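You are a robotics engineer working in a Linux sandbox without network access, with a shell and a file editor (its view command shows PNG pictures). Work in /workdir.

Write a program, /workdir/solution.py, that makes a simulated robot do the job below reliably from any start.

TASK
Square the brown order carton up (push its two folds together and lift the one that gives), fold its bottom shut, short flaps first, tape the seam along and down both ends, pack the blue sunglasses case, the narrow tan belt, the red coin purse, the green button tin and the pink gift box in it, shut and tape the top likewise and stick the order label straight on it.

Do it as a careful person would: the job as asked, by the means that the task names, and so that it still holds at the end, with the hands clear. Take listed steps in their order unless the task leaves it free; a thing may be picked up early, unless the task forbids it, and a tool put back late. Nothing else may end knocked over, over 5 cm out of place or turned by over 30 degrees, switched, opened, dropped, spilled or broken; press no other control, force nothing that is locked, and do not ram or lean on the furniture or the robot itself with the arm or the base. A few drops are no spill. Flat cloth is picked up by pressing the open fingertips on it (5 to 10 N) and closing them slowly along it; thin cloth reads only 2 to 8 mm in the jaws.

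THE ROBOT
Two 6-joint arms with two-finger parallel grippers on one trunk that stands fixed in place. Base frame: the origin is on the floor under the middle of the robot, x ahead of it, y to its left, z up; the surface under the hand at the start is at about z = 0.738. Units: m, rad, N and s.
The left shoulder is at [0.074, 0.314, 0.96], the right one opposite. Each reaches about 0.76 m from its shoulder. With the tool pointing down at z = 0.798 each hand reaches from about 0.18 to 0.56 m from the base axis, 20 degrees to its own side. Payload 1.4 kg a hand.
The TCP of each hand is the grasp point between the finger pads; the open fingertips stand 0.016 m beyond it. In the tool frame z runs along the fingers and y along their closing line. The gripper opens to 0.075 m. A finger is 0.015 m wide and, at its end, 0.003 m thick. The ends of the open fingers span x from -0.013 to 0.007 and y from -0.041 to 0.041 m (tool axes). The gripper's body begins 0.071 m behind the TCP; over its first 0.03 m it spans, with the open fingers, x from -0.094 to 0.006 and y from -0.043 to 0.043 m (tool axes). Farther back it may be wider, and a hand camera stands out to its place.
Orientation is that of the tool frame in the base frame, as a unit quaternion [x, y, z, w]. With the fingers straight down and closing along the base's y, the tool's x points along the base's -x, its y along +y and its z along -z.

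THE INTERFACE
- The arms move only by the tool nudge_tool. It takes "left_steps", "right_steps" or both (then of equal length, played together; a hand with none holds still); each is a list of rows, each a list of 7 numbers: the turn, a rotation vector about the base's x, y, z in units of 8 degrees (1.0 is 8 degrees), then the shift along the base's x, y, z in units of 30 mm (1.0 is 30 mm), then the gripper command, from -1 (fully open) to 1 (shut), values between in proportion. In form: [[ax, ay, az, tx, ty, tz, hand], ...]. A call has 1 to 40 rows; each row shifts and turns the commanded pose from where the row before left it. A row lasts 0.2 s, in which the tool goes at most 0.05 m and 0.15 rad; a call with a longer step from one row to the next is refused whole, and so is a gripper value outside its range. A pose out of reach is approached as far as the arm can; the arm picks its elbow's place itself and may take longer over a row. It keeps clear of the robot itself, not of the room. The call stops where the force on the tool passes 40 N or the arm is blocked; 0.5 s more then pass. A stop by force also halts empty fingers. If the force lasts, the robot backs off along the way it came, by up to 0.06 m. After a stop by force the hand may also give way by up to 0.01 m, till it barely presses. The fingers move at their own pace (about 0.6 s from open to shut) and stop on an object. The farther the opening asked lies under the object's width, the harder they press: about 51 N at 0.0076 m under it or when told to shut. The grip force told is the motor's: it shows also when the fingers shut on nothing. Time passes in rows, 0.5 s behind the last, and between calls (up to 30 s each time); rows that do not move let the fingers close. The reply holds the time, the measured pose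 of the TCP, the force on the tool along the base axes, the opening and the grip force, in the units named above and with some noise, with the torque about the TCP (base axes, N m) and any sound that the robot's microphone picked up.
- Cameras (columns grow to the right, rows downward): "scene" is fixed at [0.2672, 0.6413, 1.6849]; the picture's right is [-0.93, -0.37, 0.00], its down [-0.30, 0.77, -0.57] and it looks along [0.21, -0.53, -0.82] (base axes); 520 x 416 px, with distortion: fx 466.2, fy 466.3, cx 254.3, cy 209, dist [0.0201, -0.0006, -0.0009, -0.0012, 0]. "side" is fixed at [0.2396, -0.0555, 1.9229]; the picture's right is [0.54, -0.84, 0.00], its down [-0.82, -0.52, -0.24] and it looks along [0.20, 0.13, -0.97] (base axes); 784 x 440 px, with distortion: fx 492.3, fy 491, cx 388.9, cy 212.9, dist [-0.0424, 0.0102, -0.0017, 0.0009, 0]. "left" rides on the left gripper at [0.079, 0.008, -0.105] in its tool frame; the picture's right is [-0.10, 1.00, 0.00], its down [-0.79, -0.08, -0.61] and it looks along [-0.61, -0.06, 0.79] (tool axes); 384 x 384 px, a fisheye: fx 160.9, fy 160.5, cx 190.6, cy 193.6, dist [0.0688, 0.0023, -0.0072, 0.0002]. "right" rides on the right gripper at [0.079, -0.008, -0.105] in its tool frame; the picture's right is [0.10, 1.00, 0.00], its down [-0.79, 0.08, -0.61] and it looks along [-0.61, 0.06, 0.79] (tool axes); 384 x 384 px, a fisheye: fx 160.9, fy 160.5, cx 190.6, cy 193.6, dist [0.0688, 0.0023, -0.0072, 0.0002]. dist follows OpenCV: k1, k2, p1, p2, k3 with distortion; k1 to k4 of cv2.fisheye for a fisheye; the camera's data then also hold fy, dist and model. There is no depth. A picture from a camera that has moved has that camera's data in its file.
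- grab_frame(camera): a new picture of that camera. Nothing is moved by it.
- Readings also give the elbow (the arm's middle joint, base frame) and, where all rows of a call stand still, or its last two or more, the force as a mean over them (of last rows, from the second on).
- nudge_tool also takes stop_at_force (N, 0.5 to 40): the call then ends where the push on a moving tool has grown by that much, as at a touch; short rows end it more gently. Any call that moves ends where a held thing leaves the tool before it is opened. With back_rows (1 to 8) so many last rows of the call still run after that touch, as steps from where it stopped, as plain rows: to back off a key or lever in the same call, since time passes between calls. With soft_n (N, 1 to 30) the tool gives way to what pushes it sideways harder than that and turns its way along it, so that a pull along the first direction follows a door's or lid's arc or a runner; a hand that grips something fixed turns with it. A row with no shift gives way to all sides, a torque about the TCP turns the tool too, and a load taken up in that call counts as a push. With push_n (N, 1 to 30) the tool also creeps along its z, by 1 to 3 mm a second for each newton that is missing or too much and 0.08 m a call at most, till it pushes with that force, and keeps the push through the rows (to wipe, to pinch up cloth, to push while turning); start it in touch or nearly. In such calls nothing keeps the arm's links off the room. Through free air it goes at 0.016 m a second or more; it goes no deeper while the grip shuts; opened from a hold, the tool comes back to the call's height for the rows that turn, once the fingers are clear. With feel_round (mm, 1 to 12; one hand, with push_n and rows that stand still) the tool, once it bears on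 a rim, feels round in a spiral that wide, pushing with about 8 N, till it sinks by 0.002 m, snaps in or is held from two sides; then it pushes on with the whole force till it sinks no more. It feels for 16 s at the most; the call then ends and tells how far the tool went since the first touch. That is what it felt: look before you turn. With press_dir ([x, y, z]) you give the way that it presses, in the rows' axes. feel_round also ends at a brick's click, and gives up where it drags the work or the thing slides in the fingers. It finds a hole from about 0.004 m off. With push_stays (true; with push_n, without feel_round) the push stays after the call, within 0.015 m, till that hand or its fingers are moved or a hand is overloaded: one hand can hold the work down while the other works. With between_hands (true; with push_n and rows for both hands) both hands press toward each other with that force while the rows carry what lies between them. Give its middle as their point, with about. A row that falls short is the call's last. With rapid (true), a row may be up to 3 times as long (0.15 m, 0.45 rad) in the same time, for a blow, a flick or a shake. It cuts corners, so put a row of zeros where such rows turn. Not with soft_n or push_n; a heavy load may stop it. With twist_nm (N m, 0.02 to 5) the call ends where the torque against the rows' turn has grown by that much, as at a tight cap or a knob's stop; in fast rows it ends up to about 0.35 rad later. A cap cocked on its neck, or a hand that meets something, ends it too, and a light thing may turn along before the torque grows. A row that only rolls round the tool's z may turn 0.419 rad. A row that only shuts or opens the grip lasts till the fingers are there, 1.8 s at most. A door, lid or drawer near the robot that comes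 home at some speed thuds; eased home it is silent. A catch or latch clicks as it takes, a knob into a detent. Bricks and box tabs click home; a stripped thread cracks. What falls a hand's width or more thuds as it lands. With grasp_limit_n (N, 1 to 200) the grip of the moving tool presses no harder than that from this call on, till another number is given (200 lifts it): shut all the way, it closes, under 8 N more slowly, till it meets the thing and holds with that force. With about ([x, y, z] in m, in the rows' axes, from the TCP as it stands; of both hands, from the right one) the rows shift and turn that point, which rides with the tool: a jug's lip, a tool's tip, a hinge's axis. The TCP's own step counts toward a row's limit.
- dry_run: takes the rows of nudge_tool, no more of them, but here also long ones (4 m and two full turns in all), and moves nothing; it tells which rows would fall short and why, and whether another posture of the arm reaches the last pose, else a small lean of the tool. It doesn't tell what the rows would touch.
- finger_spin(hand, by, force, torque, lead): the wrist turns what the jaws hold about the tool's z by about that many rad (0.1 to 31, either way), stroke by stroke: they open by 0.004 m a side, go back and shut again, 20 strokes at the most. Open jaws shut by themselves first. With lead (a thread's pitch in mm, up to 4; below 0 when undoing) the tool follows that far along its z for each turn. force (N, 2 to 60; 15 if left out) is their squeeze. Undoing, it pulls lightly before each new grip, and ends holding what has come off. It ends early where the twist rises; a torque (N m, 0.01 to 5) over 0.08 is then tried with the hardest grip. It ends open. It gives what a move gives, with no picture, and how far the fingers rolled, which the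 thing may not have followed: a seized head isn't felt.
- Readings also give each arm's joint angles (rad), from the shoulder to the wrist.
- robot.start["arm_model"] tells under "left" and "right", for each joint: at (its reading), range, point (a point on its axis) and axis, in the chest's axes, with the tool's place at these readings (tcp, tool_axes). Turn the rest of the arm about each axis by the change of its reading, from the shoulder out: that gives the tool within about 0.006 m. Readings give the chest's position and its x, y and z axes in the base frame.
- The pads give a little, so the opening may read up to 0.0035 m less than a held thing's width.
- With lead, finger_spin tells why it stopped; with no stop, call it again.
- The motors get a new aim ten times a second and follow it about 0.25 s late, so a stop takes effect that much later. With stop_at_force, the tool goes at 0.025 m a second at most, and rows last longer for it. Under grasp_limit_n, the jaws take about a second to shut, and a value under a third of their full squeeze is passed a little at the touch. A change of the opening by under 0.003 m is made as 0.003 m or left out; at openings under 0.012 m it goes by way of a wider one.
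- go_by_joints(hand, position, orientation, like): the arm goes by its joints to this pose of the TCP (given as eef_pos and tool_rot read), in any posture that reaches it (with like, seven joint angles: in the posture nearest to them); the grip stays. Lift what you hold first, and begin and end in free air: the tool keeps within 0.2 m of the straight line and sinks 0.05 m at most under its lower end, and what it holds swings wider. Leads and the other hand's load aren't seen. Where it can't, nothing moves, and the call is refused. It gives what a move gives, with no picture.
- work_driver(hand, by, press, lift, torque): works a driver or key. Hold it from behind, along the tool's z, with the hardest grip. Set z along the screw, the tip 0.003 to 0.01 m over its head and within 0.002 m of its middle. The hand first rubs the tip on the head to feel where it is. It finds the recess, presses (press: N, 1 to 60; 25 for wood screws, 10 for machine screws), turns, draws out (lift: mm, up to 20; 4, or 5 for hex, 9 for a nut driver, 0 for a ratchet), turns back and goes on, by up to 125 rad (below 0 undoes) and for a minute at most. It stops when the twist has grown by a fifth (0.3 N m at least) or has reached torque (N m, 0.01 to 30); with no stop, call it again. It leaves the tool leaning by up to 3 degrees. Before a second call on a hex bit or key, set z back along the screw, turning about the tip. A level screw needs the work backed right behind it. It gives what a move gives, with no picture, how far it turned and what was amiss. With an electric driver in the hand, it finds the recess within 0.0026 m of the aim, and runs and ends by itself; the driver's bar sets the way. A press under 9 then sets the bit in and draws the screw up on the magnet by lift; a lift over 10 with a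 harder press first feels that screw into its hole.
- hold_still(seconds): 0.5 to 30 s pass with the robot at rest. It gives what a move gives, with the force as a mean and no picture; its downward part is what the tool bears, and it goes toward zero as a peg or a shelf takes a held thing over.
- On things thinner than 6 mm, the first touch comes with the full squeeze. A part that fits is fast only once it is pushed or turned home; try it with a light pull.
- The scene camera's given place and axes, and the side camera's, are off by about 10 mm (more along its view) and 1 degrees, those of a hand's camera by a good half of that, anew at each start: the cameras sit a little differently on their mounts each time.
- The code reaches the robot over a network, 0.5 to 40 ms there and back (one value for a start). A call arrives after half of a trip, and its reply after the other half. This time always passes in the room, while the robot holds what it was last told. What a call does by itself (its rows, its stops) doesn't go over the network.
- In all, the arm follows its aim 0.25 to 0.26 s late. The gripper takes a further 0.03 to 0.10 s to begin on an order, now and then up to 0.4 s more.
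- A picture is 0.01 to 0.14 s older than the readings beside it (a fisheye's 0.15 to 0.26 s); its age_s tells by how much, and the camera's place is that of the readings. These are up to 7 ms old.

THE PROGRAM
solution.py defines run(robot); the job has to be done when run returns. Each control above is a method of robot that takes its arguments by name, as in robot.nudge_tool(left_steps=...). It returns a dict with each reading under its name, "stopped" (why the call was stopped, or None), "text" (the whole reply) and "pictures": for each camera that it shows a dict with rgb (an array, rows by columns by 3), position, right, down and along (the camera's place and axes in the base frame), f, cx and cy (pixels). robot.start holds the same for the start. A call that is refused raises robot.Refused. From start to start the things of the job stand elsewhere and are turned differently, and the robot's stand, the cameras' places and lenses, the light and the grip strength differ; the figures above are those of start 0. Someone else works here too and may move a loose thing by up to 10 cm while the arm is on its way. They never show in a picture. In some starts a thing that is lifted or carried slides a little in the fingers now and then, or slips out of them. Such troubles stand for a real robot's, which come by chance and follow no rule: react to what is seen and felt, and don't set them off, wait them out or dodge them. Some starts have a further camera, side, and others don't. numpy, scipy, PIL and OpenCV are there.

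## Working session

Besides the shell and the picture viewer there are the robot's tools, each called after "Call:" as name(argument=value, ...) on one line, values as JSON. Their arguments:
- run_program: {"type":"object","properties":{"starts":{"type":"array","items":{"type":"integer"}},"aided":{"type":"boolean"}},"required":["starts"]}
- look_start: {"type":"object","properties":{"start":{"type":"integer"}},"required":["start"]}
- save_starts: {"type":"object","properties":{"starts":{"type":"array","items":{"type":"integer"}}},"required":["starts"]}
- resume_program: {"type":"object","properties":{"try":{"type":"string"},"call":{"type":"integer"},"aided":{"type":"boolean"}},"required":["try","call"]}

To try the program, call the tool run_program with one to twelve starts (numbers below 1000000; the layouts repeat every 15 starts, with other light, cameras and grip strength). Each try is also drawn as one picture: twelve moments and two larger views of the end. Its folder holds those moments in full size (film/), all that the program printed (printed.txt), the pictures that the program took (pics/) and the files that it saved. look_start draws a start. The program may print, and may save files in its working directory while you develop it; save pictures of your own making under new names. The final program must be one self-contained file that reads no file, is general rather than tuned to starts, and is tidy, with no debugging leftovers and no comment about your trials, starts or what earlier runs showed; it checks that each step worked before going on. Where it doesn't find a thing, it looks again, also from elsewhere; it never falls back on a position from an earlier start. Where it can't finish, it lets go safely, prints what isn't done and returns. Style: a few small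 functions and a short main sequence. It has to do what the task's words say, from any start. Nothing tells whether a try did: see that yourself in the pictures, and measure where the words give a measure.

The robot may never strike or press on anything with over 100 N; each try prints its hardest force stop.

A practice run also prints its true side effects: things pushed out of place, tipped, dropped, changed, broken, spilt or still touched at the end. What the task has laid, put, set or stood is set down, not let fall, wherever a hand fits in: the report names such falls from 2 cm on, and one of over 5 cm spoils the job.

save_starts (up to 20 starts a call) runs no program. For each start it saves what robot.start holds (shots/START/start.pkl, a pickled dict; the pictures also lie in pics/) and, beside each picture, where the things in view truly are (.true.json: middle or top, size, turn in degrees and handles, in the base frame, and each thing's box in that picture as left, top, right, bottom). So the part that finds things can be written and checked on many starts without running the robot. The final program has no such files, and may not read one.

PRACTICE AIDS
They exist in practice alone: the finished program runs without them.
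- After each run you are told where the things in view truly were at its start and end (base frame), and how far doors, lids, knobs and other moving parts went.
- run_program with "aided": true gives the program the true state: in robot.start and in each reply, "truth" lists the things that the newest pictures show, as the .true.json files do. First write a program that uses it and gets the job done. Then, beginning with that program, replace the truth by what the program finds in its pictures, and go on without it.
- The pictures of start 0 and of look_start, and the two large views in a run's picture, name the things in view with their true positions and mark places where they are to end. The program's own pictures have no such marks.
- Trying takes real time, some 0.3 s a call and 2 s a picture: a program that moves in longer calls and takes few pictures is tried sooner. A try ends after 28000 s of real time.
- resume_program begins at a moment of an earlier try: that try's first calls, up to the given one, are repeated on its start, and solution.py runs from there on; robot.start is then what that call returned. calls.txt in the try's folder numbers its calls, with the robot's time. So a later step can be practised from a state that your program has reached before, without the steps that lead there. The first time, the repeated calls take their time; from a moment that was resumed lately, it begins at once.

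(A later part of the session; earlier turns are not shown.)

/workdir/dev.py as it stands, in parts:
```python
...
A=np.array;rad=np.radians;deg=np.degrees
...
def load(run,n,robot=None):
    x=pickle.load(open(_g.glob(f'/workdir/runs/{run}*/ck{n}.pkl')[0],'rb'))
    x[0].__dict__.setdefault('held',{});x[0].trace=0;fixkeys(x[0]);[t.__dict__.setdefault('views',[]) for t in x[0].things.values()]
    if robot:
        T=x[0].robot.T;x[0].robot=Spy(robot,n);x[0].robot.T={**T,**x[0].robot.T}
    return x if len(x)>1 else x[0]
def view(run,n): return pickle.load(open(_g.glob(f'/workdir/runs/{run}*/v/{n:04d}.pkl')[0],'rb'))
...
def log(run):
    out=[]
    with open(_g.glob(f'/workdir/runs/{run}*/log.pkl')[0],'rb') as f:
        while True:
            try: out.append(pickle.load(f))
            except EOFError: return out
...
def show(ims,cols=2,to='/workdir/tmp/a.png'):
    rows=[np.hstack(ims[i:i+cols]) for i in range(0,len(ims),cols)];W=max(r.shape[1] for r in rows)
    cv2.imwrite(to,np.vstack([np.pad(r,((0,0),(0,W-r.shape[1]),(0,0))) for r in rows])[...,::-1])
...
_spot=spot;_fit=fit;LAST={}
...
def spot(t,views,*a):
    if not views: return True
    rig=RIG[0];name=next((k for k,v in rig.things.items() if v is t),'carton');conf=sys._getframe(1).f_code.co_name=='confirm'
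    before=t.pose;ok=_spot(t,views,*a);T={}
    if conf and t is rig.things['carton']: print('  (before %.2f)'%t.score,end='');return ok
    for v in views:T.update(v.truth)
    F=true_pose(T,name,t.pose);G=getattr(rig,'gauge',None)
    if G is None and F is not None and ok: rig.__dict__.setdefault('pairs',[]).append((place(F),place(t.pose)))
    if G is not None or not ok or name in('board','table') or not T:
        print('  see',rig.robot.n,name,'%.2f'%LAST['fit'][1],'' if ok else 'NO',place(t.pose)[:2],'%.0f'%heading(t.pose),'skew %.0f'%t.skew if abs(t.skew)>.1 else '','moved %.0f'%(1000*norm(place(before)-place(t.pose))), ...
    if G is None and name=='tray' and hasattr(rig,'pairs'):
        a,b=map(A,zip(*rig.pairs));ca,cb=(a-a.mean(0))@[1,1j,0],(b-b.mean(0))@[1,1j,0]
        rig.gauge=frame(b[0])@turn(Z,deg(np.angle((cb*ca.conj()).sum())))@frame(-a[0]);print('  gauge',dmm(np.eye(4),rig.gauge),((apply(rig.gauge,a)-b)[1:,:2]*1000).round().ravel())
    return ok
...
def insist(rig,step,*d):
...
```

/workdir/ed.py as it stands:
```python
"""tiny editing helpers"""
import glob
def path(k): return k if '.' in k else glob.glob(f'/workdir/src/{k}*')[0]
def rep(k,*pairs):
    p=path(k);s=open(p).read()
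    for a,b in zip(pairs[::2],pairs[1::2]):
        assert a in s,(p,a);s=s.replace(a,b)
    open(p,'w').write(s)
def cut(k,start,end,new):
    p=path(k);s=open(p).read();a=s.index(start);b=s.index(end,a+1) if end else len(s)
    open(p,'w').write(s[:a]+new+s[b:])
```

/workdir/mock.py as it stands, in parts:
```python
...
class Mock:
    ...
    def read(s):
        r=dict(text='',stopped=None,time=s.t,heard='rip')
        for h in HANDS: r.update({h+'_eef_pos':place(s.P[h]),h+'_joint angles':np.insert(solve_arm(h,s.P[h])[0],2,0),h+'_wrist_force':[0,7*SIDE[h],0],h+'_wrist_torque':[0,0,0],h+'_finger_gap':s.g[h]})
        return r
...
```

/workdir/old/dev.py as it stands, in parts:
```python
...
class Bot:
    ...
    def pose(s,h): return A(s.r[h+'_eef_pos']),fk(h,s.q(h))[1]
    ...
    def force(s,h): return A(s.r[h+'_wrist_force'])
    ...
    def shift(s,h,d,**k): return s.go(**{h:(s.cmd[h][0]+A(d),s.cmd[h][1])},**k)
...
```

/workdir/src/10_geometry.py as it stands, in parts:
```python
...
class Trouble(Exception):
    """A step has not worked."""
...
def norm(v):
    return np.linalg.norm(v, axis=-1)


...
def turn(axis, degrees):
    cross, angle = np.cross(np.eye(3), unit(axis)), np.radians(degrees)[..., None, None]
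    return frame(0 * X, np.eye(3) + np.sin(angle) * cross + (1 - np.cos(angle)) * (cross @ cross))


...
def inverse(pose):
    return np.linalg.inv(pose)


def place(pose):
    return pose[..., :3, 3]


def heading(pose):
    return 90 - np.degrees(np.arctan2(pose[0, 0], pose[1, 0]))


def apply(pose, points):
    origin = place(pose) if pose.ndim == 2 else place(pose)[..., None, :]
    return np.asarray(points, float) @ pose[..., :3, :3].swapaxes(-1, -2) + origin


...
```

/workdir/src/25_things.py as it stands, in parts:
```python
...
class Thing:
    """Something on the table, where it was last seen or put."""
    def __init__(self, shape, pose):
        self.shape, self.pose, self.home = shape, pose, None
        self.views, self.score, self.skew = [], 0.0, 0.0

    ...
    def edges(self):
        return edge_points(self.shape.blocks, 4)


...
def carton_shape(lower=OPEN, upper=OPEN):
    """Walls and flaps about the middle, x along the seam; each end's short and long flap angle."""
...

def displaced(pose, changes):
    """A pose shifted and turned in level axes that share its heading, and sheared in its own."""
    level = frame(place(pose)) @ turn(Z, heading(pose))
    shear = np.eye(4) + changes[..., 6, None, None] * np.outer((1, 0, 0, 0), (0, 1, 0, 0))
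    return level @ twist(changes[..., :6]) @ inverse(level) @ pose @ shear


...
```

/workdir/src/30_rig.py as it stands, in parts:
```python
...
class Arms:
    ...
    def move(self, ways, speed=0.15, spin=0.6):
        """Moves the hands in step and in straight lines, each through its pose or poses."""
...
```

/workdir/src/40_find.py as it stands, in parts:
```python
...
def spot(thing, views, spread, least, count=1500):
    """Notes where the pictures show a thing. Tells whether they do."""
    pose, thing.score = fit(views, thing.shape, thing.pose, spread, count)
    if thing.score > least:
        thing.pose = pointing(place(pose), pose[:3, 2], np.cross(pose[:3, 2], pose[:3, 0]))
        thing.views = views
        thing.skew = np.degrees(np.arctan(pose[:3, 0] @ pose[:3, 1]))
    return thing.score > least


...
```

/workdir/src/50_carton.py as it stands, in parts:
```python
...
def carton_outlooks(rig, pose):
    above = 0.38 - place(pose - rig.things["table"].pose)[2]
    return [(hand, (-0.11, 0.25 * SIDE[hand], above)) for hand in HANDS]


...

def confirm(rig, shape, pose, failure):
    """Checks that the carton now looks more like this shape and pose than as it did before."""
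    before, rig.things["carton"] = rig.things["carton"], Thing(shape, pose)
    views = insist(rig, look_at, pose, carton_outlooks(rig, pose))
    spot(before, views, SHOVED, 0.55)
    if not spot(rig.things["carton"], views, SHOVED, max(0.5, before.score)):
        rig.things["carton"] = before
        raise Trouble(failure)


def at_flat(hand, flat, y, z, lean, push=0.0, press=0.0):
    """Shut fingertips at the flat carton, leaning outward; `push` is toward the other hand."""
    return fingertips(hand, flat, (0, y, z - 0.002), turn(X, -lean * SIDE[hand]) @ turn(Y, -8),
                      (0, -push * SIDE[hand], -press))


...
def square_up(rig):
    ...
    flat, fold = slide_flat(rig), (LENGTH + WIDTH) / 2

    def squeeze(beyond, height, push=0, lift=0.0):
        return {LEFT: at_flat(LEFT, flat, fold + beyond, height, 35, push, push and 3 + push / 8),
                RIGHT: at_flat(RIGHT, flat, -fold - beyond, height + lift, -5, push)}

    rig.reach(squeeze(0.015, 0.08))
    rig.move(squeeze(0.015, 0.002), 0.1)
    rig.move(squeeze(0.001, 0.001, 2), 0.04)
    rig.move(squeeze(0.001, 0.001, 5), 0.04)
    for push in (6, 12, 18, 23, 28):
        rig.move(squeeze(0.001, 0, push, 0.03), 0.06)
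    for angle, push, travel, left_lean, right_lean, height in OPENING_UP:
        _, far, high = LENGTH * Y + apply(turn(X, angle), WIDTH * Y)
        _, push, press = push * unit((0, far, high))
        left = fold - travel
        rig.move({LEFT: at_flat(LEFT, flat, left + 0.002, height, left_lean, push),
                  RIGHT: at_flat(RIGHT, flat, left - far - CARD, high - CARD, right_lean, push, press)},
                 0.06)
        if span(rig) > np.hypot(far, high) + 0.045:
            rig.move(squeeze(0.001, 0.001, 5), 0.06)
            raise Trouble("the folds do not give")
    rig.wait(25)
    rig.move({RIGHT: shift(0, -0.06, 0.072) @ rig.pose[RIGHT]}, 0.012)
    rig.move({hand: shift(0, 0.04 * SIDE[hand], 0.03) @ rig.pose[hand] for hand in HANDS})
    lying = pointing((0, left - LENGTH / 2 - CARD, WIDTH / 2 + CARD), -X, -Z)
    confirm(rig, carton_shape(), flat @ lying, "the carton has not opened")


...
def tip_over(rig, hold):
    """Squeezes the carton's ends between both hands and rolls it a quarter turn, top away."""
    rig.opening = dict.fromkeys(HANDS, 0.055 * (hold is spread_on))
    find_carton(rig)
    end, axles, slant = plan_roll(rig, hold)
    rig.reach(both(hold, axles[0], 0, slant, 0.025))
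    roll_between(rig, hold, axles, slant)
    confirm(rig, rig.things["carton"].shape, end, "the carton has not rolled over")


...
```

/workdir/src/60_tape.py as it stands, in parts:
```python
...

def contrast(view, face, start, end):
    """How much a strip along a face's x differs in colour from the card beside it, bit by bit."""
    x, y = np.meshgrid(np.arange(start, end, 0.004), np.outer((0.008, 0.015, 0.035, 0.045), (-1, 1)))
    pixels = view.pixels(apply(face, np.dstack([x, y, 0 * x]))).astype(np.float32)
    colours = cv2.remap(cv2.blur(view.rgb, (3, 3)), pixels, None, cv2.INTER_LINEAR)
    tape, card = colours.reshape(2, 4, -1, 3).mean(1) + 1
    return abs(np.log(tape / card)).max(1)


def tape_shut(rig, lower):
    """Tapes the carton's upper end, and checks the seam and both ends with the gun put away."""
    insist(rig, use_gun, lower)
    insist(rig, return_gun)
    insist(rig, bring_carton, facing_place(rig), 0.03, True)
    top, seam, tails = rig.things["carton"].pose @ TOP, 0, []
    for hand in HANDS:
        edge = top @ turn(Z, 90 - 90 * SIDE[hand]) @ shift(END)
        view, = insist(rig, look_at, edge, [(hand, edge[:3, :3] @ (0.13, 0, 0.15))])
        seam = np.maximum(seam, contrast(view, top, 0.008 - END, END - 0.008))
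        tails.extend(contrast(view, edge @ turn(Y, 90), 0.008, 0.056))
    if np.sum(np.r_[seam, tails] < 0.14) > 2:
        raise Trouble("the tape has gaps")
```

Call:
resume_program(try="096_start88", call=326, aided=true)

```text
start 88: the program ran to its end; ended at 601 s after 3 calls; force stops 0; side effects: ord carton back bottom is still touched; ord carton front bottom is still touched; ord gun is still touched; picture: runs/099_start88/film.png
truly, at the start (base frame, m): blue sunglasses case middle [0.587, 0.422, 0.766], turned 101.0 degrees; brown order carton inside top [0.482, 0.123, 0.833], turned -92.0 degrees; narrow tan belt middle [0.514, 0.361, 0.763], turned 98.0 degrees; red coin purse middle [0.667, 0.474, 0.761], turned 103.0 degrees; green button tin middle [0.499, 0.459, 0.76], turned 118.0 degrees; pink gift box middle [0.681, 0.38, 0.764], turned 92.0 degrees; order label middle [0.55, -0.449, 0.82], turned -92.0 degrees; brown order carton back bottom flap middle [0.428, -0.045, 0.757], turned to 0.0 degrees (shut 90.0, open 0.0); brown order carton right bottom flap middle [0.431, -0.08, 0.75], turned to -0.0 degrees (shut 90.0, open 0.0); brown order carton left bottom flap middle [0.438, 0.16, 0.754], turned to 0.0 degrees (shut 90.0, open 0.0); brown order carton front bottom flap middle [0.433, 0.125, 0.747], turned to 0.0 degrees (shut 90.0, open 0.0); brown order carton back wall middle [0.522, -0.048, 0.757], turned to 178.0 degrees (shut 90.0, open 0.0); brown order carton right wall middle [0.521, -0.083, 0.75], turned to 2.0 degrees (shut 90.0, open 0.0); cream picking tray middle [0.59, 0.423, 0.751], turned 98.0 degrees; brown order carton left wall middle [0.527, 0.157, 0.754], turned to 2.0 degrees (shut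 90.0, open 0.0); brown order carton back top flap middle [0.616, -0.05, 0.757], turned to 0.0 degrees (shut 90.0, open 0.0)
truly, at the end (base frame, m): brown order carton middle [0.425, -0.053, 0.883], turned -24.0 degrees; blue sunglasses case middle [0.587, 0.422, 0.766], turned 101.0 degrees; brown order carton inside top [0.459, 0.026, 0.928], turned -24.0 degrees; narrow tan belt middle [0.514, 0.361, 0.763], turned 98.0 degrees; red coin purse middle [0.667, 0.474, 0.761], turned 103.0 degrees; green button tin middle [0.499, 0.459, 0.76], turned 118.0 degrees; pink gift box middle [0.681, 0.38, 0.764], turned 92.0 degrees; order label middle [0.55, -0.449, 0.82], turned -92.0 degrees; brown order carton left bottom flap middle [0.39, 0.055, 0.926], turned to 94.0 degrees (shut 90.0, open 0.0); red tape gun middle [0.571, -0.037, 1.08], turned -34.0 degrees; brown order carton left wall middle [0.352, 0.074, 0.881], turned to 87.8 degrees (shut 90.0, open 0.0); brown order carton front bottom flap middle [0.441, -0.014, 0.934], turned to 90.4 degrees (shut 90.0, open 0.0); brown order carton back bottom flap middle [0.483, 0.063, 0.934], turned to 90.3 degrees (shut 90.0, open 0.0); brown order carton back wall middle [0.501, 0.103, 0.884], turned to 92.2 degrees (shut 90.0, open 0.0); brown order carton right bottom flap middle [0.535, -0.006, 0.93], turned to 91.7 degrees (shut 90.0, open 0.0); brown order carton left top flap middle [0.353, 0.074, 0.791], turned to -0.0 degrees (shut 90.0, open 0.0)
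truly, parts that move: brown order carton back bottom flap turns from 90 (shut) to 0 (open) degrees: 0 at the start, 0 to 90.3 on the way, 90.3 at the end; brown order carton right bottom flap turns from 90 (shut) to 0 (open) degrees: -0 at the start, -0 to 150.8 on the way, 91.7 at the end; brown order carton left bottom flap turns from 90 (shut) to 0 (open) degrees: 0 at the start, 0 to 154.7 on the way, 94 at the end; brown order carton front bottom flap turns from 90 (shut) to 0 (open) degrees: 0 at the start, 0 to 90.4 on the way, 90.4 at the end; brown order carton back wall turns from 90 (shut) to 0 (open) degrees: 178 at the start, 45 to 178 on the way, 92.2 at the end; brown order carton right wall turns from 90 (shut) to 0 (open) degrees: 2 at the start, 2 to 135 on the way, 87.8 at the end; brown order carton left wall turns from 90 (shut) to 0 (open) degrees: 2 at the start, 2 to 135 on the way, 87.8 at the end; brown order carton back top flap turns from 90 (shut) to 0 (open) degrees: 0 at the start, -0.7 to 2.1 on the way, 1.1 at the end
```

```bash
cd /workdir; grep -vE "elbow|chest|joint" runs/099_start88/out.txt| cut -c1-200 ; ./py - <<'E'
from dev import *
import glob
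f=sorted(glob.glob('runs/099_start88/v/*.png'))
show([cv2.resize(im,(im.shape[1]*600//im.shape[0],600),interpolation=2) for im in [cv2.imread(x)[...,::-1] for x in f[:3]]],3)
E
```

```text
time: 600.6
left_eef_pos: [0.3904, 0.0611, 0.9338]
left_tool_rot: [0.185, 0.935, -0.052, 0.298]
left_wrist_force: [-5.8, 2.7, 27.0]
left_wrist_torque: [-0.11, -0.16, 0.02]
left_finger_gap: 0.0745
left_gripper_force: 0.1
right_eef_pos: [0.5353, -0.0126, 1.124]
right_tool_rot: [-0.489, 0.625, 0.168, 0.585]
right_wrist_force: [11.7, -3.8, -3.2]
right_wrist_torque: [-0.8, -1.66, 0.28]
right_finger_gap: 0.0221
right_gripper_force: 58.6
3 now L[-6  3 27] R[12 -4 -3] | bbf=90 fbf=90 lbf=94 lw=87 rbf=91 [0.425, -0.053, 0.883] -24.0 90 
```

View /workdir/tmp/a.png

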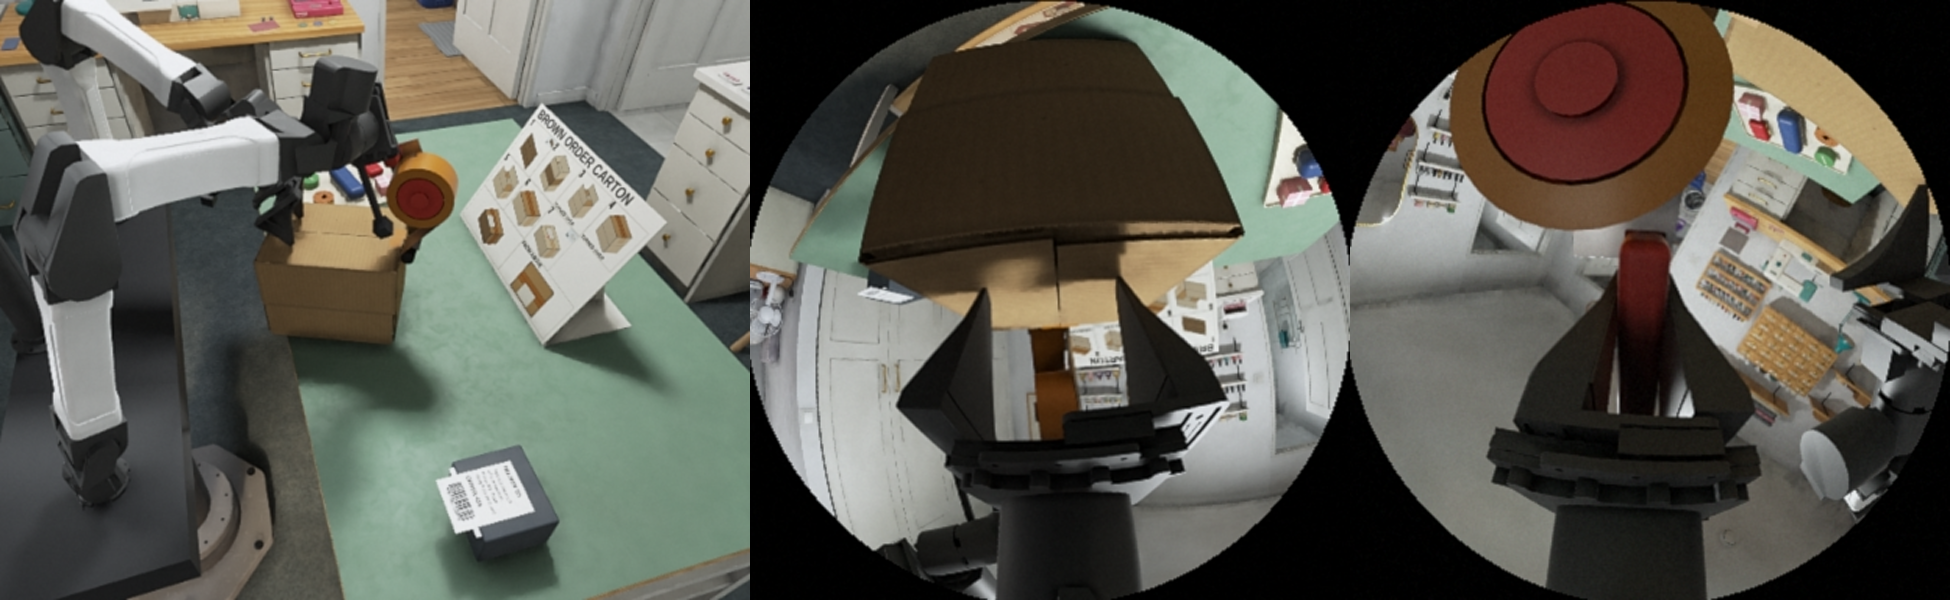

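```bash
cd /workdir && cat > tmp/corner.py <<'E'
from dev import *
import glob,re
rows=[]
for d in sorted(sum([glob.glob(f'runs/{r}_start*') for r in sys.argv[1:]],[])):
    run=d[5:];txt=open(d+'/out.txt').read();L=log(run)
    for a,b in zip(re.findall(r'see (\d+) tape 0',txt),re.findall(r'(\d+) DONE use_gun',txt)):
        C=load(run,int(b)).things['carton'].pose@TOP
        E=[e for e in L if int(a)<e['n']<int(b)];P=A([1000*place(inverse(C)@e['felt'][RIGHT]@inverse(SECOND_GRIP)@ROLLER) for e in E]);F=A([A(e['r']['right_wrist_force'])@C[:3,:3] for e in E])
        i=np.argmax(P[:,2]<-50);P=P[i:];F=F[i:];zt=P[8,2];zn=P[15,2]
        print(run[-7:],a,'top %d %d'%(zt,zn),' '.join('%d,%d'%(P[k,0],P[k,2]-(zt if k<12 else zn)+12) +('|' if k==7 else '') for k in(2,3,4,5,6,7,15,16,17,18,19,20)),'F',F[[2,3,19,20],0].round())
E
./py tmp/corner.py 093 095 097
```

```text
start67 224 top 14 12 -122,-77 -121,-19 -132,-10 -126,12 -116,14 -108,11| 100,12 123,15 141,6 136,-7 127,-12 127,-75 F [-11.  -8.  10.  10.]
start67 652 top 15 13 -121,-78 -122,-20 -133,-9 -126,13 -117,13 -107,11| 100,12 123,15 140,8 138,-10 129,-15 131,-82 F [ -8. -10.   9.   9.]
start68 224 top 13 13 -125,-74 -125,-15 -135,-5 -125,15 -109,14 -103,11| 100,12 121,15 140,5 133,-8 126,-12 126,-77 F [-11.  -9.   8.   9.]
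start68 640 top 12 13 -125,-73 -125,-15 -135,-5 -127,16 -109,13 -103,11| 99,12 121,15 139,7 132,-9 126,-15 129,-80 F [-10.  -8.   9.   8.]
start70 224 top 14 13 -124,-72 -124,-12 -136,-4 -126,16 -108,14 -103,11| 99,12 121,15 141,7 133,-6 124,-9 127,-78 F [-8. -5.  9.  8.]
start70 607 top 10 9 -123,-70 -123,-11 -135,0 -124,19 -105,14 -100,11| 99,12 122,16 138,8 131,-7 124,-13 125,-79 F [-11. -10.   9.   8.]
start71 224 top 14 11 -123,-75 -121,-15 -132,-7 -126,13 -115,14 -112,12| 102,12 125,15 139,6 135,-7 126,-9 125,-73 F [-11.  -6.   9.   7.]
start71 640 top 13 10 -121,-75 -120,-18 -132,-7 -125,14 -110,15 -104,12| 97,12 123,14 138,8 135,-8 127,-13 128,-77 F [ -9. -10.   9.   9.]
start72 214 top 12 10 -124,-73 -121,-14 -131,-5 -122,16 -116,14 -114,11| 103,12 121,14 140,7 134,-8 127,-9 127,-74 F [-12.  -7.   9.   9.]
start72 623 top 11 9 -123,-72 -123,-16 -133,-7 -125,16 -109,15 -104,12| 99,12 122,14 138,10 134,-4 126,-9 128,-75 F [ -8. -10.   8.   9.]
start73 213 top 13 13 -127,-72 -127,-13 -136,-7 -125,16 -109,14 -103,11| 101,12 120,14 140,5 130,-8 124,-13 126,-78 F [-11.  -6.   9.   8.]
start74 212 top 12 10 -123,-73 -121,-15 -130,-5 -125,15 -117,14 -102,11| 101,12 120,15 139,9 137,-7 127,-13 128,-78 F [-9. -7.  9.  9.]
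start74 594 top 12 10 -121,-74 -120,-16 -129,-8 -123,15 -115,14 -109,12| 100,12 119,15 138,11 138,1 130,-13 130,-75 F [-8. -9. 10. 11.]
start76 224 top 15 14 -123,-79 -122,-17 -133,-10 -127,12 -121,13 -111,10| 100,12 122,14 143,3 135,-13 128,-16 128,-78 F [-8. -6.  9. 11.]
start76 641 top 14 13 -124,-76 -124,-20 -134,-11 -129,12 -121,14 -102,11| 100,12 122,14 140,4 135,-14 127,-19 129,-82 F [-9. -9.  9. 10.]
start78 213 top 14 14 -127,-75 -126,-19 -136,-9 -128,14 -110,14 -103,11| 100,12 120,15 141,5 132,-10 125,-16 128,-80 F [-9. -9.  8.  9.]
start78 633 top 11 11 -126,-72 -125,-15 -137,-6 -126,15 -107,14 -102,11| 99,12 121,15 141,5 132,-11 125,-17 128,-83 F [-11.  -9.  10.   8.]
start79 212 top 14 13 -127,-75 -125,-15 -137,-5 -129,16 -112,14 -103,12| 101,12 124,13 139,5 130,-6 122,-10 121,-73 F [-11.  -9.   9.   9.]
start79 628 top 12 11 -127,-73 -126,-15 -138,-4 -127,16 -110,14 -102,12| 100,12 128,6 137,4 129,-9 121,-13 123,-79 F [ -8. -12.  10.   7.]
start81 225 top 16 16 -125,-77 -122,-18 -132,-8 -128,13 -126,12 -126,6| 99,12 133,4 141,2 132,-11 124,-10 123,-74 F [-10.  -5.   9.   9.]
start81 373 top 16 16 -127,-77 -125,-19 -135,-9 -129,14 -117,15 -101,12| 99,12 127,9 142,1 130,-10 122,-12 123,-75 F [-10.  -7.   8.   9.]
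start81 815 top 17 17 -127,-77 -126,-21 -136,-9 -128,15 -115,15 -103,12| 98,12 127,10 141,1 132,-11 125,-15 127,-81 F [ -9. -10.   8.   9.]
start69 273 top 9 8 -125,-69 -125,-9 -136,-1 -126,20 -108,15 -100,12| 98,12 118,14 136,11 130,0 122,-7 122,-73 F [-7. -6. 10.  8.]
start84 246 top 9 8 -124,-69 -125,-9 -133,-1 -124,20 -107,14 -103,12| 101,12 120,15 136,12 132,4 70,16 48,6 F [-10.  -5.   0.  -0.]
start84 374 top 11 10 -129,-72 -128,-11 -138,-3 -124,17 -106,15 -102,11| 99,12 126,11 137,6 129,-5 122,-10 123,-74 F [-8. -6.  8.  9.]
start84 808 top 11 10 -123,-73 -123,-16 -133,-7 -124,17 -110,14 -104,11| 101,12 120,15 139,10 135,-6 127,-12 128,-79 F [-10.  -9.   9.  10.]
start88 223 top 15 14 -126,-72 -125,-12 -135,-5 -125,15 -112,14 -104,11| 101,12 122,15 141,6 132,-7 125,-12 126,-77 F [-10.  -6.  10.   9.]
start88 648 top 18 17 -127,-75 -127,-17 -135,-7 -128,14 -111,14 -103,11| 101,12 121,15 141,5 134,-10 127,-16 130,-81 F [ -8. -10.  10.   9.]
```

```bash
cd /workdir && cat > tmp/sq2.py <<'E'
from dev import *
import glob,re
for d in sorted(sum([glob.glob(f'runs/{r}_start*') for r in sys.argv[1:]],[])):
    run=d[5:];L=[e for e in log(run) if 32<e['n']<200];top=place(load(run,32).things['table'].pose)[2]
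    tip=lambda e,h:place(e['felt'][h]@FINGERTIP)
    for i,e in enumerate(L):
        if tip(e,LEFT)[2]<top+.012 and tip(L[i-1],LEFT)[2]>top+.04 and norm(tip(e,LEFT)-tip(e,RIGHT))>.42:
            print(run[-2:],e['n'],' | '.join('s%d z%d/%d Fy%d/%d Fz%d/%d'%(1000*norm(tip(e,LEFT)-tip(e,RIGHT)),*[1000*(tip(e,h)[2]-top) for h in HANDS],*[SIDE[h]*e['r'][h+'_wrist_force'][1] for h in HANDS],*[e['r'][h+'_wrist_force'][2] for h in HANDS]) for e in L[i:i+4]+L[i+7:i+8]))
E
./py tmp/sq2.py 093 097
```

```text
67 53 s436 z4/3 Fy0/0 Fz2/0 | s409 z1/1 Fy3/3 Fz4/0 | s406 z2/1 Fy7/3 Fz4/2 | s406 z2/27 Fy6/3 Fz5/0 | s391 z3/30 Fy24/24 Fz4/2
68 53 s438 z4/3 Fy0/0 Fz0/0 | s410 z0/1 Fy4/2 Fz4/0 | s408 z0/1 Fy4/5 Fz1/0 | s407 z0/28 Fy7/3 Fz3/-1 | s391 z0/33 Fy24/25 Fz6/4
69 65 s441 z5/2 Fy0/0 Fz0/1 | s415 z1/0 Fy6/4 Fz7/2 | s414 z1/0 Fy7/6 Fz7/0 | s413 z1/28 Fy8/4 Fz6/0 | s400 z2/31 Fy30/26 Fz12/0
69 101 s439 z3/2 Fy0/0 Fz1/0 | s415 z-1/1 Fy5/3 Fz3/4 | s413 z-1/2 Fy6/3 Fz3/3 | s413 z-1/29 Fy8/3 Fz4/-1 | s398 z0/32 Fy25/22 Fz8/3
70 65 s438 z6/4 Fy0/0 Fz1/1 | s412 z0/3 Fy4/3 Fz4/1 | s410 z0/3 Fy6/5 Fz3/2 | s409 z0/28 Fy9/4 Fz8/-1 | s393 z1/34 Fy26/23 Fz7/4
71 53 s437 z3/4 Fy0/0 Fz2/0 | s410 z0/2 Fy5/1 Fz4/0 | s408 z0/2 Fy5/3 Fz2/0 | s407 z0/27 Fy6/4 Fz2/-1 | s391 z0/33 Fy25/23 Fz5/2
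72 53 s439 z4/3 Fy-1/0 Fz0/0 | s408 z-1/1 Fy1/2 Fz0/2 | s406 z0/1 Fy3/4 Fz0/0 | s406 z-2/27 Fy4/3 Fz1/-1 | s390 z-1/31 Fy20/24 Fz1/1
73 53 s438 z4/3 Fy0/1 Fz1/0 | s412 z0/2 Fy8/0 Fz7/0 | s407 z0/1 Fy10/1 Fz7/1 | s406 z0/28 Fy10/2 Fz10/-1 | s390 z1/32 Fy27/21 Fz9/2
74 53 s439 z4/3 Fy0/0 Fz1/0 | s412 z0/1 Fy3/2 Fz1/2 | s409 z0/1 Fy4/4 Fz0/0 | s409 z0/27 Fy5/4 Fz0/-1 | s395 z1/30 Fy25/24 Fz2/3
76 53 s436 z6/2 Fy0/0 Fz0/1 | s409 z1/1 Fy2/1 Fz1/0 | s407 z1/1 Fy4/3 Fz2/1 | s406 z1/28 Fy7/2 Fz4/0 | s393 z2/30 Fy24/23 Fz4/4
78 53 s437 z3/2 Fy0/0 Fz1/1 | s408 z0/1 Fy5/0 Fz5/0 | s404 z0/1 Fy4/3 Fz1/1 | s403 z0/27 Fy7/2 Fz5/-1 | s389 z2/30 Fy25/22 Fz5/2
79 53 s438 z4/3 Fy0/0 Fz1/0 | s416 z0/2 Fy7/3 Fz6/0 | s415 z0/2 Fy6/6 Fz2/0 | s414 z0/28 Fy8/5 Fz4/-1 | s398 z0/33 Fy28/23 Fz9/3
81 65 s438 z1/3 Fy0/-1 Fz0/1 | s415 z-1/3 Fy4/3 Fz3/1 | s409 z-1/3 Fy3/5 Fz0/1 | s409 z-1/27 Fy5/4 Fz2/-1 | s394 z0/34 Fy24/25 Fz5/3
84 65 s439 z4/3 Fy0/0 Fz0/0 | s414 z-1/2 Fy3/2 Fz2/0 | s413 z0/2 Fy6/5 Fz1/1 | s412 z-1/29 Fy7/4 Fz4/-1 | s397 z0/33 Fy26/25 Fz9/4
88 53 s438 z4/3 Fy0/0 Fz1/0 | s414 z2/2 Fy9/1 Fz12/0 | s407 z2/2 Fy11/3 Fz11/0 | s407 z2/28 Fy14/1 Fz12/-1 | s390 z3/34 Fy28/24 Fz12/3
```

```bash
cd /workdir && ./py - <<'E'
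from ed import *
cut('60','def contrast(','def tape_shut','')
rep('25','''def displaced(pose, changes):''','''def strip_colours(view, face, start, end):
    """The colours of a strip along a face's x and those beside it, as logarithms of the table's."""
    x, y = np.meshgrid(np.arange(start, end, 0.004), np.outer((0.008, 0.015, 0.035, 0.045), (-1, 1)))
    pixels = view.pixels(apply(face, np.dstack([x, y, 0 * x]))).astype(np.float32)
    colours = cv2.remap(cv2.blur(view.rgb, (3, 3)), pixels, None, cv2.INTER_LINEAR)
    return np.log((colours.reshape(2, 4, -1, 3).mean(1) + 1) / view.green)


def contrast(view, face, start, end):
    """How much that strip stands out, bit by bit."""
    return np.ptp(strip_colours(view, face, start, end), axis=0).max(1)


def displaced(pose, changes):''','self.views, self.score, self.skew = [], 0.0, 0.0','self.views, self.score = [], 0.0')
rep('40','''        thing.skew = np.degrees(np.arctan(pose[:3, 0] @ pose[:3, 1]))\n''','')
rep('dev.py',"before=t.pose;ok=_spot(t,views,*a);T={}","before=t.pose;ok=_spot(t,views,*a);T={};t.skew=deg(LAST['fit'][0][:3,0]@LAST['fit'][0][:3,1])",
 "conf=sys._getframe(1).f_code.co_name=='confirm'","conf=sys._getframe(1).f_code.co_name=='likeness'",
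 "if conf and t is rig.things['carton']: print('  (before %.2f)'%t.score,end='');return ok","if conf: print('  (up %d: %.2f, looks %d)'%(round(t.pose[2,2]),t.score,way_up(t,views)),end='');return ok")
cut('50','def confirm(','def at_flat','''def way_up(carton, views):
    """What the carton seems to turn upward: its dark inside (1), plain card (0) or tape (-1)."""
    low, high = np.sort(apply(carton.pose, carton.edges()), 0)[[0, -1]]
    strip = shift(*(low + high)[:2] / 2, high[2]) @ turn(Z, heading(carton.pose)), -0.09, 0.09
    if np.median([strip_colours(view, *strip)[..., 0] for view in views]) < -0.1:
        return 1
    return -int(max(np.median(contrast(view, *strip)) for view in views) > 0.3)


def has_become(rig, shape, pose):
    """Tells whether the carton now looks more like this shape and pose than as it did before."""
    def likeness(carton):
        spot(carton, views, SHOVED, 0.5)
        return carton.score + 0.2 * (way_up(carton, views) == round(carton.pose[2, 2]))

    before = rig.things["carton"]
    after = rig.things["carton"] = Thing(shape, pose)
    views = insist(rig, look_at, pose, carton_outlooks(rig, pose))
    rig.things["carton"] = max(before, after, key=likeness)
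    return rig.things["carton"] is after


''')
rep('50','''    confirm(rig, carton_shape(), flat @ lying, "the carton has not opened")''','''    if not has_become(rig, carton_shape(), flat @ lying):
        raise Trouble("the carton has not opened")''',
'''    confirm(rig, rig.things["carton"].shape, end, "the carton has not rolled over")''','''    if not has_become(rig, rig.things["carton"].shape, end):
        raise Trouble("the carton has not rolled over")''',
'''    rig.move(squeeze(0.001, 0.001, 2), 0.04)
    rig.move(squeeze(0.001, 0.001, 5), 0.04)
    for push in (6, 12, 18, 23, 28):
        rig.move(squeeze(0.001, 0, push, 0.03), 0.06)
''','''    for push in (2, 6, 10):
        rig.move(squeeze(0.001, 0.001, push), 0.04)
    for push in (10, 15, 20, 24, 28):
        rig.move(squeeze(0.001, 0, push, 0.03), 0.06)
    if norm(rig.force(RIGHT)) < 10:
        raise Trouble("the fingers have slipped off a fold")
''')
E
cat > tmp/cue.py <<'E'
from dev import *
import glob,re
for d in sorted(sum([glob.glob(f'runs/{r}_start*') for r in sys.argv[1:]],[])):
    run=d[5:];txt=open(d+'/out.txt').read();o=[]
    for n in sorted([int(n) for n in re.findall(r'(\d+) DONE (?:tip_over|square_up)',txt)+re.findall(r'(\d+) DONE tape_shut',txt)[:1]]):
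        R=load(run,n);c=R.things['carton'];low, high = np.sort(apply(c.pose, c.edges()), 0)[[0, -1]]
        strip = shift(*(low + high)[:2] / 2, high[2]) @ turn(Z, heading(c.pose)), -0.09, 0.09
        o.append('%d %.2f %.2f'%(way_up(c,c.views),np.median([strip_colours(v,*strip)[...,0] for v in c.views]),max(np.median(contrast(v,*strip)) for v in c.views)))
    if o: print(run,' | '.join(o))
E
./py tmp/cue.py 093 097
```

```text
093_start67 0 0.22 0.02 | 1 -0.59 0.24 | -1 0.21 0.80 | 0 0.20 0.01 | 1 -0.40 0.34
093_start68 0 0.33 0.02 | 1 -0.66 0.28 | -1 0.33 0.83 | 0 0.31 0.01 | 1 -0.54 0.27
093_start69 0 0.32 0.02 | 1 -0.52 0.18
093_start70 0 0.20 0.01 | 1 -0.32 0.15 | -1 0.27 0.74 | 0 0.26 0.01 | 1 -0.35 0.21
093_start71 0 0.33 0.02 | 1 -0.72 0.30 | -1 0.33 0.87 | 0 0.31 0.01 | 1 -0.62 0.37
093_start72 0 0.26 0.01 | 1 -0.49 0.16 | -1 0.29 0.88 | 0 0.27 0.01 | 1 -0.43 0.22
093_start73 0 0.29 0.01 | 1 -0.39 0.21 | -1 0.30 0.75 | 0 0.26 0.01 | 1 -0.34 0.25
093_start74 0 0.27 0.01 | 1 -0.57 0.24 | -1 0.31 0.85 | 0 0.29 0.01 | 1 -0.51 0.28
093_start76 0 0.28 0.01 | 1 -0.76 0.26 | -1 0.28 0.84 | 0 0.27 0.01 | 1 -0.64 0.30
093_start78 0 0.22 0.01 | 1 -0.29 0.25 | -1 0.26 0.71 | 0 0.23 0.01 | 1 -0.35 0.22
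093_start79 0 0.25 0.01 | 1 -0.67 0.15 | -1 0.27 0.81 | 0 0.26 0.01 | 1 -0.54 0.25
093_start81 0 0.29 0.02 | 1 -0.39 0.22 | -1 0.30 0.77 | 0 0.37 0.02 | 1 -0.34 0.32
097_start84 0 0.44 0.01 | 1 -0.55 0.27 | -1 0.43 0.87 | 0 0.45 0.01 | 1 -0.57 0.21
097_start88 0 0.30 0.02 | 1 -0.42 0.19 | -1 0.38 0.64 | 0 0.37 0.01 | 1 -0.58 0.24
```

```bash
cd /workdir; wc -l src/*; cat src/60_tape.py
```

```text
  223 src/10_geometry.py
  154 src/20_camera.py
  262 src/25_things.py
  211 src/30_rig.py
   85 src/40_find.py
   64 src/45_grasp.py
  270 src/50_carton.py
  129 src/55_fold.py
  210 src/60_tape.py
  132 src/70_pack.py
   74 src/80_label.py
   31 src/90_main.py
 1845 total
# ---------------------------------------------------------------- taping

GUN_WEIGHT, GUN_CENTRE = 4.5, shift(0.03)
# The gun lies handy for the first grip, but only the second lets the wrist stand it on its roller.
FIRST_GRIP = shift(-0.058, HANDLE_Y, -0.002) @ turn(Y, -20) @ DOWN
SECOND_GRIP = shift(-0.038, HANDLE_Y, -0.002) @ turn(Y, -15) @ turn(Z, 180) @ DOWN
GUN_BALLS = np.vstack([beads((-0.14, HANDLE_Y, 0, 0.017), (-0.02, HANDLE_Y, 0, 0.017), 5),
                       np.insert(apply(ROLL, outline((0.05,), 0, count=2)), 3, 0.03, axis=1),
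                       beads((0.1, -0.02, 0, 0.028), (0.13, -0.04, 0, 0.026), 2)])
# The roller's stations: its place along the seam, its height, the way the card faces there,
# the gun's lean and its push. It is eased round the corners, or the soft wrist would jump.
RAISED, BEFORE = (-END - 0.03, 0.05, -90, 22), (-END - 0.03, -0.02, -90, 5)
FAR_END = [(-END - 0.02, -0.075, -90, 5, 0), (-END, -0.075, -90, 5, 2), (-END, -0.075, -90, 5, 11),
           (-END, -0.015, -90, 5, 11), (-END, -0.008, -90, 5, 2), (-END, 0.003, 0, 5, 0),
           (0.015 - END, 0, 0, 5, 2), (0.025 - END, 0, 0, 5, 9), (-0.05, 0, 0, 8, 9)]
MIDDLE = [(0.005, 0, 0, 25, 9), (0.06, 0, 0, 40, 9)]
NEAR_END = [(END - 0.02, 0, 0, 40, 9), (END - 0.005, 0, 0, 40, 2), (END, 0.005, 90, 40, 0),
            (END, -0.012, 90, 40, 2), (END, -0.02, 90, 41, 11), (END, -0.085, 90, 47, 11),
            (END, -0.085, 90, 47, 0), (END + 0.06, 0.04, 90, 25, 0)]
# How far the pressed roller runs sideways, beyond what the motors feel.
RUN_OUT = 0.005


def holding_gun(grip, pose, force=0 * Z):
    """The tool pose that bears the gun at a pose and pushes with its roller."""
    tool = bearing_on(RIGHT, pose @ grip, GUN_WEIGHT * Z, inverse(grip) @ GUN_CENTRE)
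    return bearing_on(RIGHT, tool, force, inverse(grip) @ ROLLER)


def find_gun(rig):
    outlooks = [(RIGHT, (-0.12, y, 0.25)) for y in (-0.12, 0.04)]
    return find(rig, "tape gun", outlooks, on_table(0.11, 60), 0.55)


def lift_gun(rig, grip):
    rig.opening[RIGHT] = 0.06
    take(rig, RIGHT, "tape gun", grip, 0.021)
    rig.carry(RIGHT, "tape gun", grip, GUN_BALLS)
    rig.move({RIGHT: holding_gun(grip, shift(z=0.012) @ rig.things["tape gun"].pose)}, 0.05)


def lay_gun(rig, goal):
    """Carries the gun low over the table from where it last lay, and lays it down."""
    gun, grip = rig.things["tape gun"], rig.held[RIGHT].grip
    way = shift(z=0.012) @ blend(gun.pose, goal, 6)
    rig.move({RIGHT: [holding_gun(grip, pose) for pose in way]}, 0.08, 0.4)
    rig.move({RIGHT: goal @ grip}, 0.03)
    rig.release(RIGHT, 0.06)
    gun.pose = goal
    rig.move({RIGHT: rig.pose[RIGHT] @ BACK})


def unhandy(rig, gun, grips):
    poses = gun @ np.array(grips)
    return lack(rig, RIGHT, np.vstack([poses, poses @ BACK]), ["tape gun", "table"], 0.02)


def turning_place(rig, start):
    """Where the gun can be laid down so that both grips are in reach."""
    def pose(x, y, yaw):
        return shift(x, y) @ start @ turn(Z, yaw - heading(start))

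    def cost(*values):
        way = zip(blend(start, pose(*values), 4), (0, 0.005, 0.01, 0.02))
        return (unhandy(rig, pose(*values), [FIRST_GRIP, SECOND_GRIP])
                + sum(misplaced(rig, "tape gun", *step) for step in way))

    choices = [search(cost, (0, 0, yaw), (0.15, 0.25, 50)) for yaw in (-50, 75)]
    return pose(*min(choices, key=lambda values: cost(*values)))


def handy_place(rig, gun):
    """The gun's pose, shifted away from the robot if the hand does not fit in between."""
    for pose in shift(np.arange(0, 0.12, 0.01)) @ gun:
        middles, radii = rig.balls(RIGHT, pose @ FIRST_GRIP)
        if (distances(middles, BODY) - radii)[7:].min() > ROOMY:
            break
    return pose


def slide_gun(rig, goal):
    """Slides the gun by its roll, for as long as it is seen far from a pose."""
    for _ in range(3):
        if norm(place(rig.things["tape gun"].pose - goal)) > 0.02:
            rig.opening[RIGHT] = 0.05
            slide(rig, "tape gun", goal, {RIGHT: place(ROLL) + 0.017 * Z}, 12)
            find_gun(rig)


def take_gun(rig, grip, other_grip):
    """Lifts the gun with a grip; where that is out of reach, the other grip turns it first."""
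    gun, start = rig.things["tape gun"], find_gun(rig)
    if gun.home is None:
        gun.home = start
    if min(unhandy(rig, start, [grip]), unhandy(rig, start, [other_grip])) > 0.005:
        slide_gun(rig, handy_place(rig, start))
    if unhandy(rig, gun.pose, [grip]) > 0.015:
        lift_gun(rig, other_grip)
        lay_gun(rig, turning_place(rig, gun.pose))
        find_gun(rig)
    lift_gun(rig, grip)


def return_gun(rig):
    gun = rig.things["tape gun"]
    take_gun(rig, FIRST_GRIP, SECOND_GRIP)
    lay_gun(rig, handy_place(rig, gun.home))
    find_gun(rig)
    slide_gun(rig, gun.home)
    if effort(gun.pose, gun.home) > 0.04:
        raise Trouble("the tape gun is not back in its place")


def gun_at(top, grip, along, height, facing, lean, push=0):
    normal = apply(turn(Y, facing), Z)
    gun = top @ frame((along, 0, height) + ROLLER_RADIUS * normal) @ turn(Y, lean) @ ON_ROLLER
    return holding_gun(grip, gun, -push * top[:3, :3] @ normal)


def taping_place(rig):
    """A free pose for the carton, turned no farther than lets the gun reach its far end."""
    for yaw in range(SEAM_HEADING, 144, -2):
        pose = free_place(rig, yaw)
        if solve_arm(RIGHT, gun_at(pose @ TOP, SECOND_GRIP, *BEFORE))[1] > 0.1:
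            break
    return pose


def sight_gun(rig):
    """Looks along the seam at the carton and the raised gun, which may have slid in the fingers."""
    top = rig.things["carton"].pose @ TOP
    rig.reach({RIGHT: gun_at(top, SECOND_GRIP, *RAISED)})
    tape = rig.things["tape"] = Thing(tape_shape(), rig.felt_pose(RIGHT) @ inverse(ON_ROLLER @ SECOND_GRIP))
    find(rig, "tape", [(LEFT, top[:3, :3] @ (0.42, 0, 0.1))], np.array([0, 0.05, 0, 0.2, 0, 0, 0]), 0.4)
    recheck(rig, "carton", tape.views)
    rig.held[RIGHT] = rig.held[RIGHT]._replace(grip=inverse(tape.pose @ ON_ROLLER) @ rig.felt_pose(RIGHT))


def tape_seam(rig):
    """Rolls tape up the far end, along the seam and down the near end, the left hand holding."""
    def holding(height, press=0, push=0.0):
        x, y, yaw, sway, lean = hold
        return fingertips(LEFT, top, (x, y, height), turn(Z, yaw) @ turn(X, sway) @ turn(Y, -lean),
                          (push, 0, -press))

    def crowding(*values):
        hold[:] = values
        return max(0, ROOMY - rig.ease(LEFT, holding(0.003), ["carton"], late).min())

    def roll(stations, held):
        """Keeps the roller on its track through the stations. Tells whether tape came off."""
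        sounds = ""
        for along, height, facing, lean, push in stations:
            ways = {RIGHT: gun_at(track @ frame(trim), grip, along, height, facing, lean, push)}
            if held:
                ways[LEFT] = holding(0, 20, 0.45 * push * facing / 90)
            rig.move(ways, 0.04, 0.25)
            felt = place(inverse(track) @ rig.felt_pose(RIGHT) @ inverse(grip) @ ROLLER)
            trim[:] = np.clip(trim + 0.6 * (along * X - felt), -0.015, 0.015) * (not facing, 1, 0)
            sounds += str(rig.reading.get("heard"))
        return "rip" in sounds

    top, grip = rig.things["carton"].pose @ TOP, rig.held[RIGHT].grip
    track, trim, hold = top @ shift(0, -RUN_OUT), np.zeros(3), [0.06, 0, 180, 0, 40]
    late = np.array([gun_at(top, grip, *station[:4]) for station in (MIDDLE[-1], *NEAR_END)])
    rig.opening[LEFT] = WIDE
    rig.reach({LEFT: holding(0.075), RIGHT: gun_at(top, grip, *BEFORE)})
    rig.move({LEFT: [holding(0, 6), holding(0, 20)]}, 0.04)
    roll(FAR_END, True)
    rig.move({LEFT: [holding(0), holding(0) @ shift(z=-0.06)]}, 0.06)
    rig.opening[LEFT] = 0
    rig.park(LEFT)
    caught = roll(MIDDLE, False)
    hold[:] = search(crowding, (-0.025, -0.048, 150, -26, 30), (0.075, 0.024, 90, 9, 14))
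    rig.go(LEFT, holding(0.06))
    rig.move({LEFT: [holding(0), holding(0, 20)]}, 0.05)
    roll(NEAR_END, True)
    rig.move({LEFT: [holding(0), holding(0.06)]}, 0.04)
    if not caught:
        raise Trouble("the tape has not caught")


def use_gun(rig, lower):
    """Fetches the gun, runs it over the carton and lays it down again."""
    bring_carton(rig, taping_place(rig), 0.015, lower == SHUT)
    take_gun(rig, SECOND_GRIP, FIRST_GRIP)
    raised = shift(z=0.06) @ rig.things["tape gun"].pose
    rig.move({RIGHT: holding_gun(SECOND_GRIP, raised)})
    sight_gun(rig)
    tape_seam(rig)
    rig.things["carton"].shape = carton_shape(lower, SHUT)
    rig.reach({RIGHT: holding_gun(rig.held[RIGHT].grip, raised)})
    lay_gun(rig, rig.things["tape gun"].pose)


def tape_shut(rig, lower):
    """Tapes the carton's upper end, and checks the seam and both ends with the gun put away."""
    insist(rig, use_gun, lower)
    insist(rig, return_gun)
    insist(rig, bring_carton, facing_place(rig), 0.03, True)
    top, seam, tails = rig.things["carton"].pose @ TOP, 0, []
    for hand in HANDS:
        edge = top @ turn(Z, 90 - 90 * SIDE[hand]) @ shift(END)
        view, = insist(rig, look_at, edge, [(hand, edge[:3, :3] @ (0.13, 0, 0.15))])
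        seam = np.maximum(seam, contrast(view, top, 0.008 - END, END - 0.008))
        tails.extend(contrast(view, edge @ turn(Y, 90), 0.008, 0.056))
    if np.sum(np.r_[seam, tails] < 0.14) > 2:
        raise Trouble("the tape has gaps")
```

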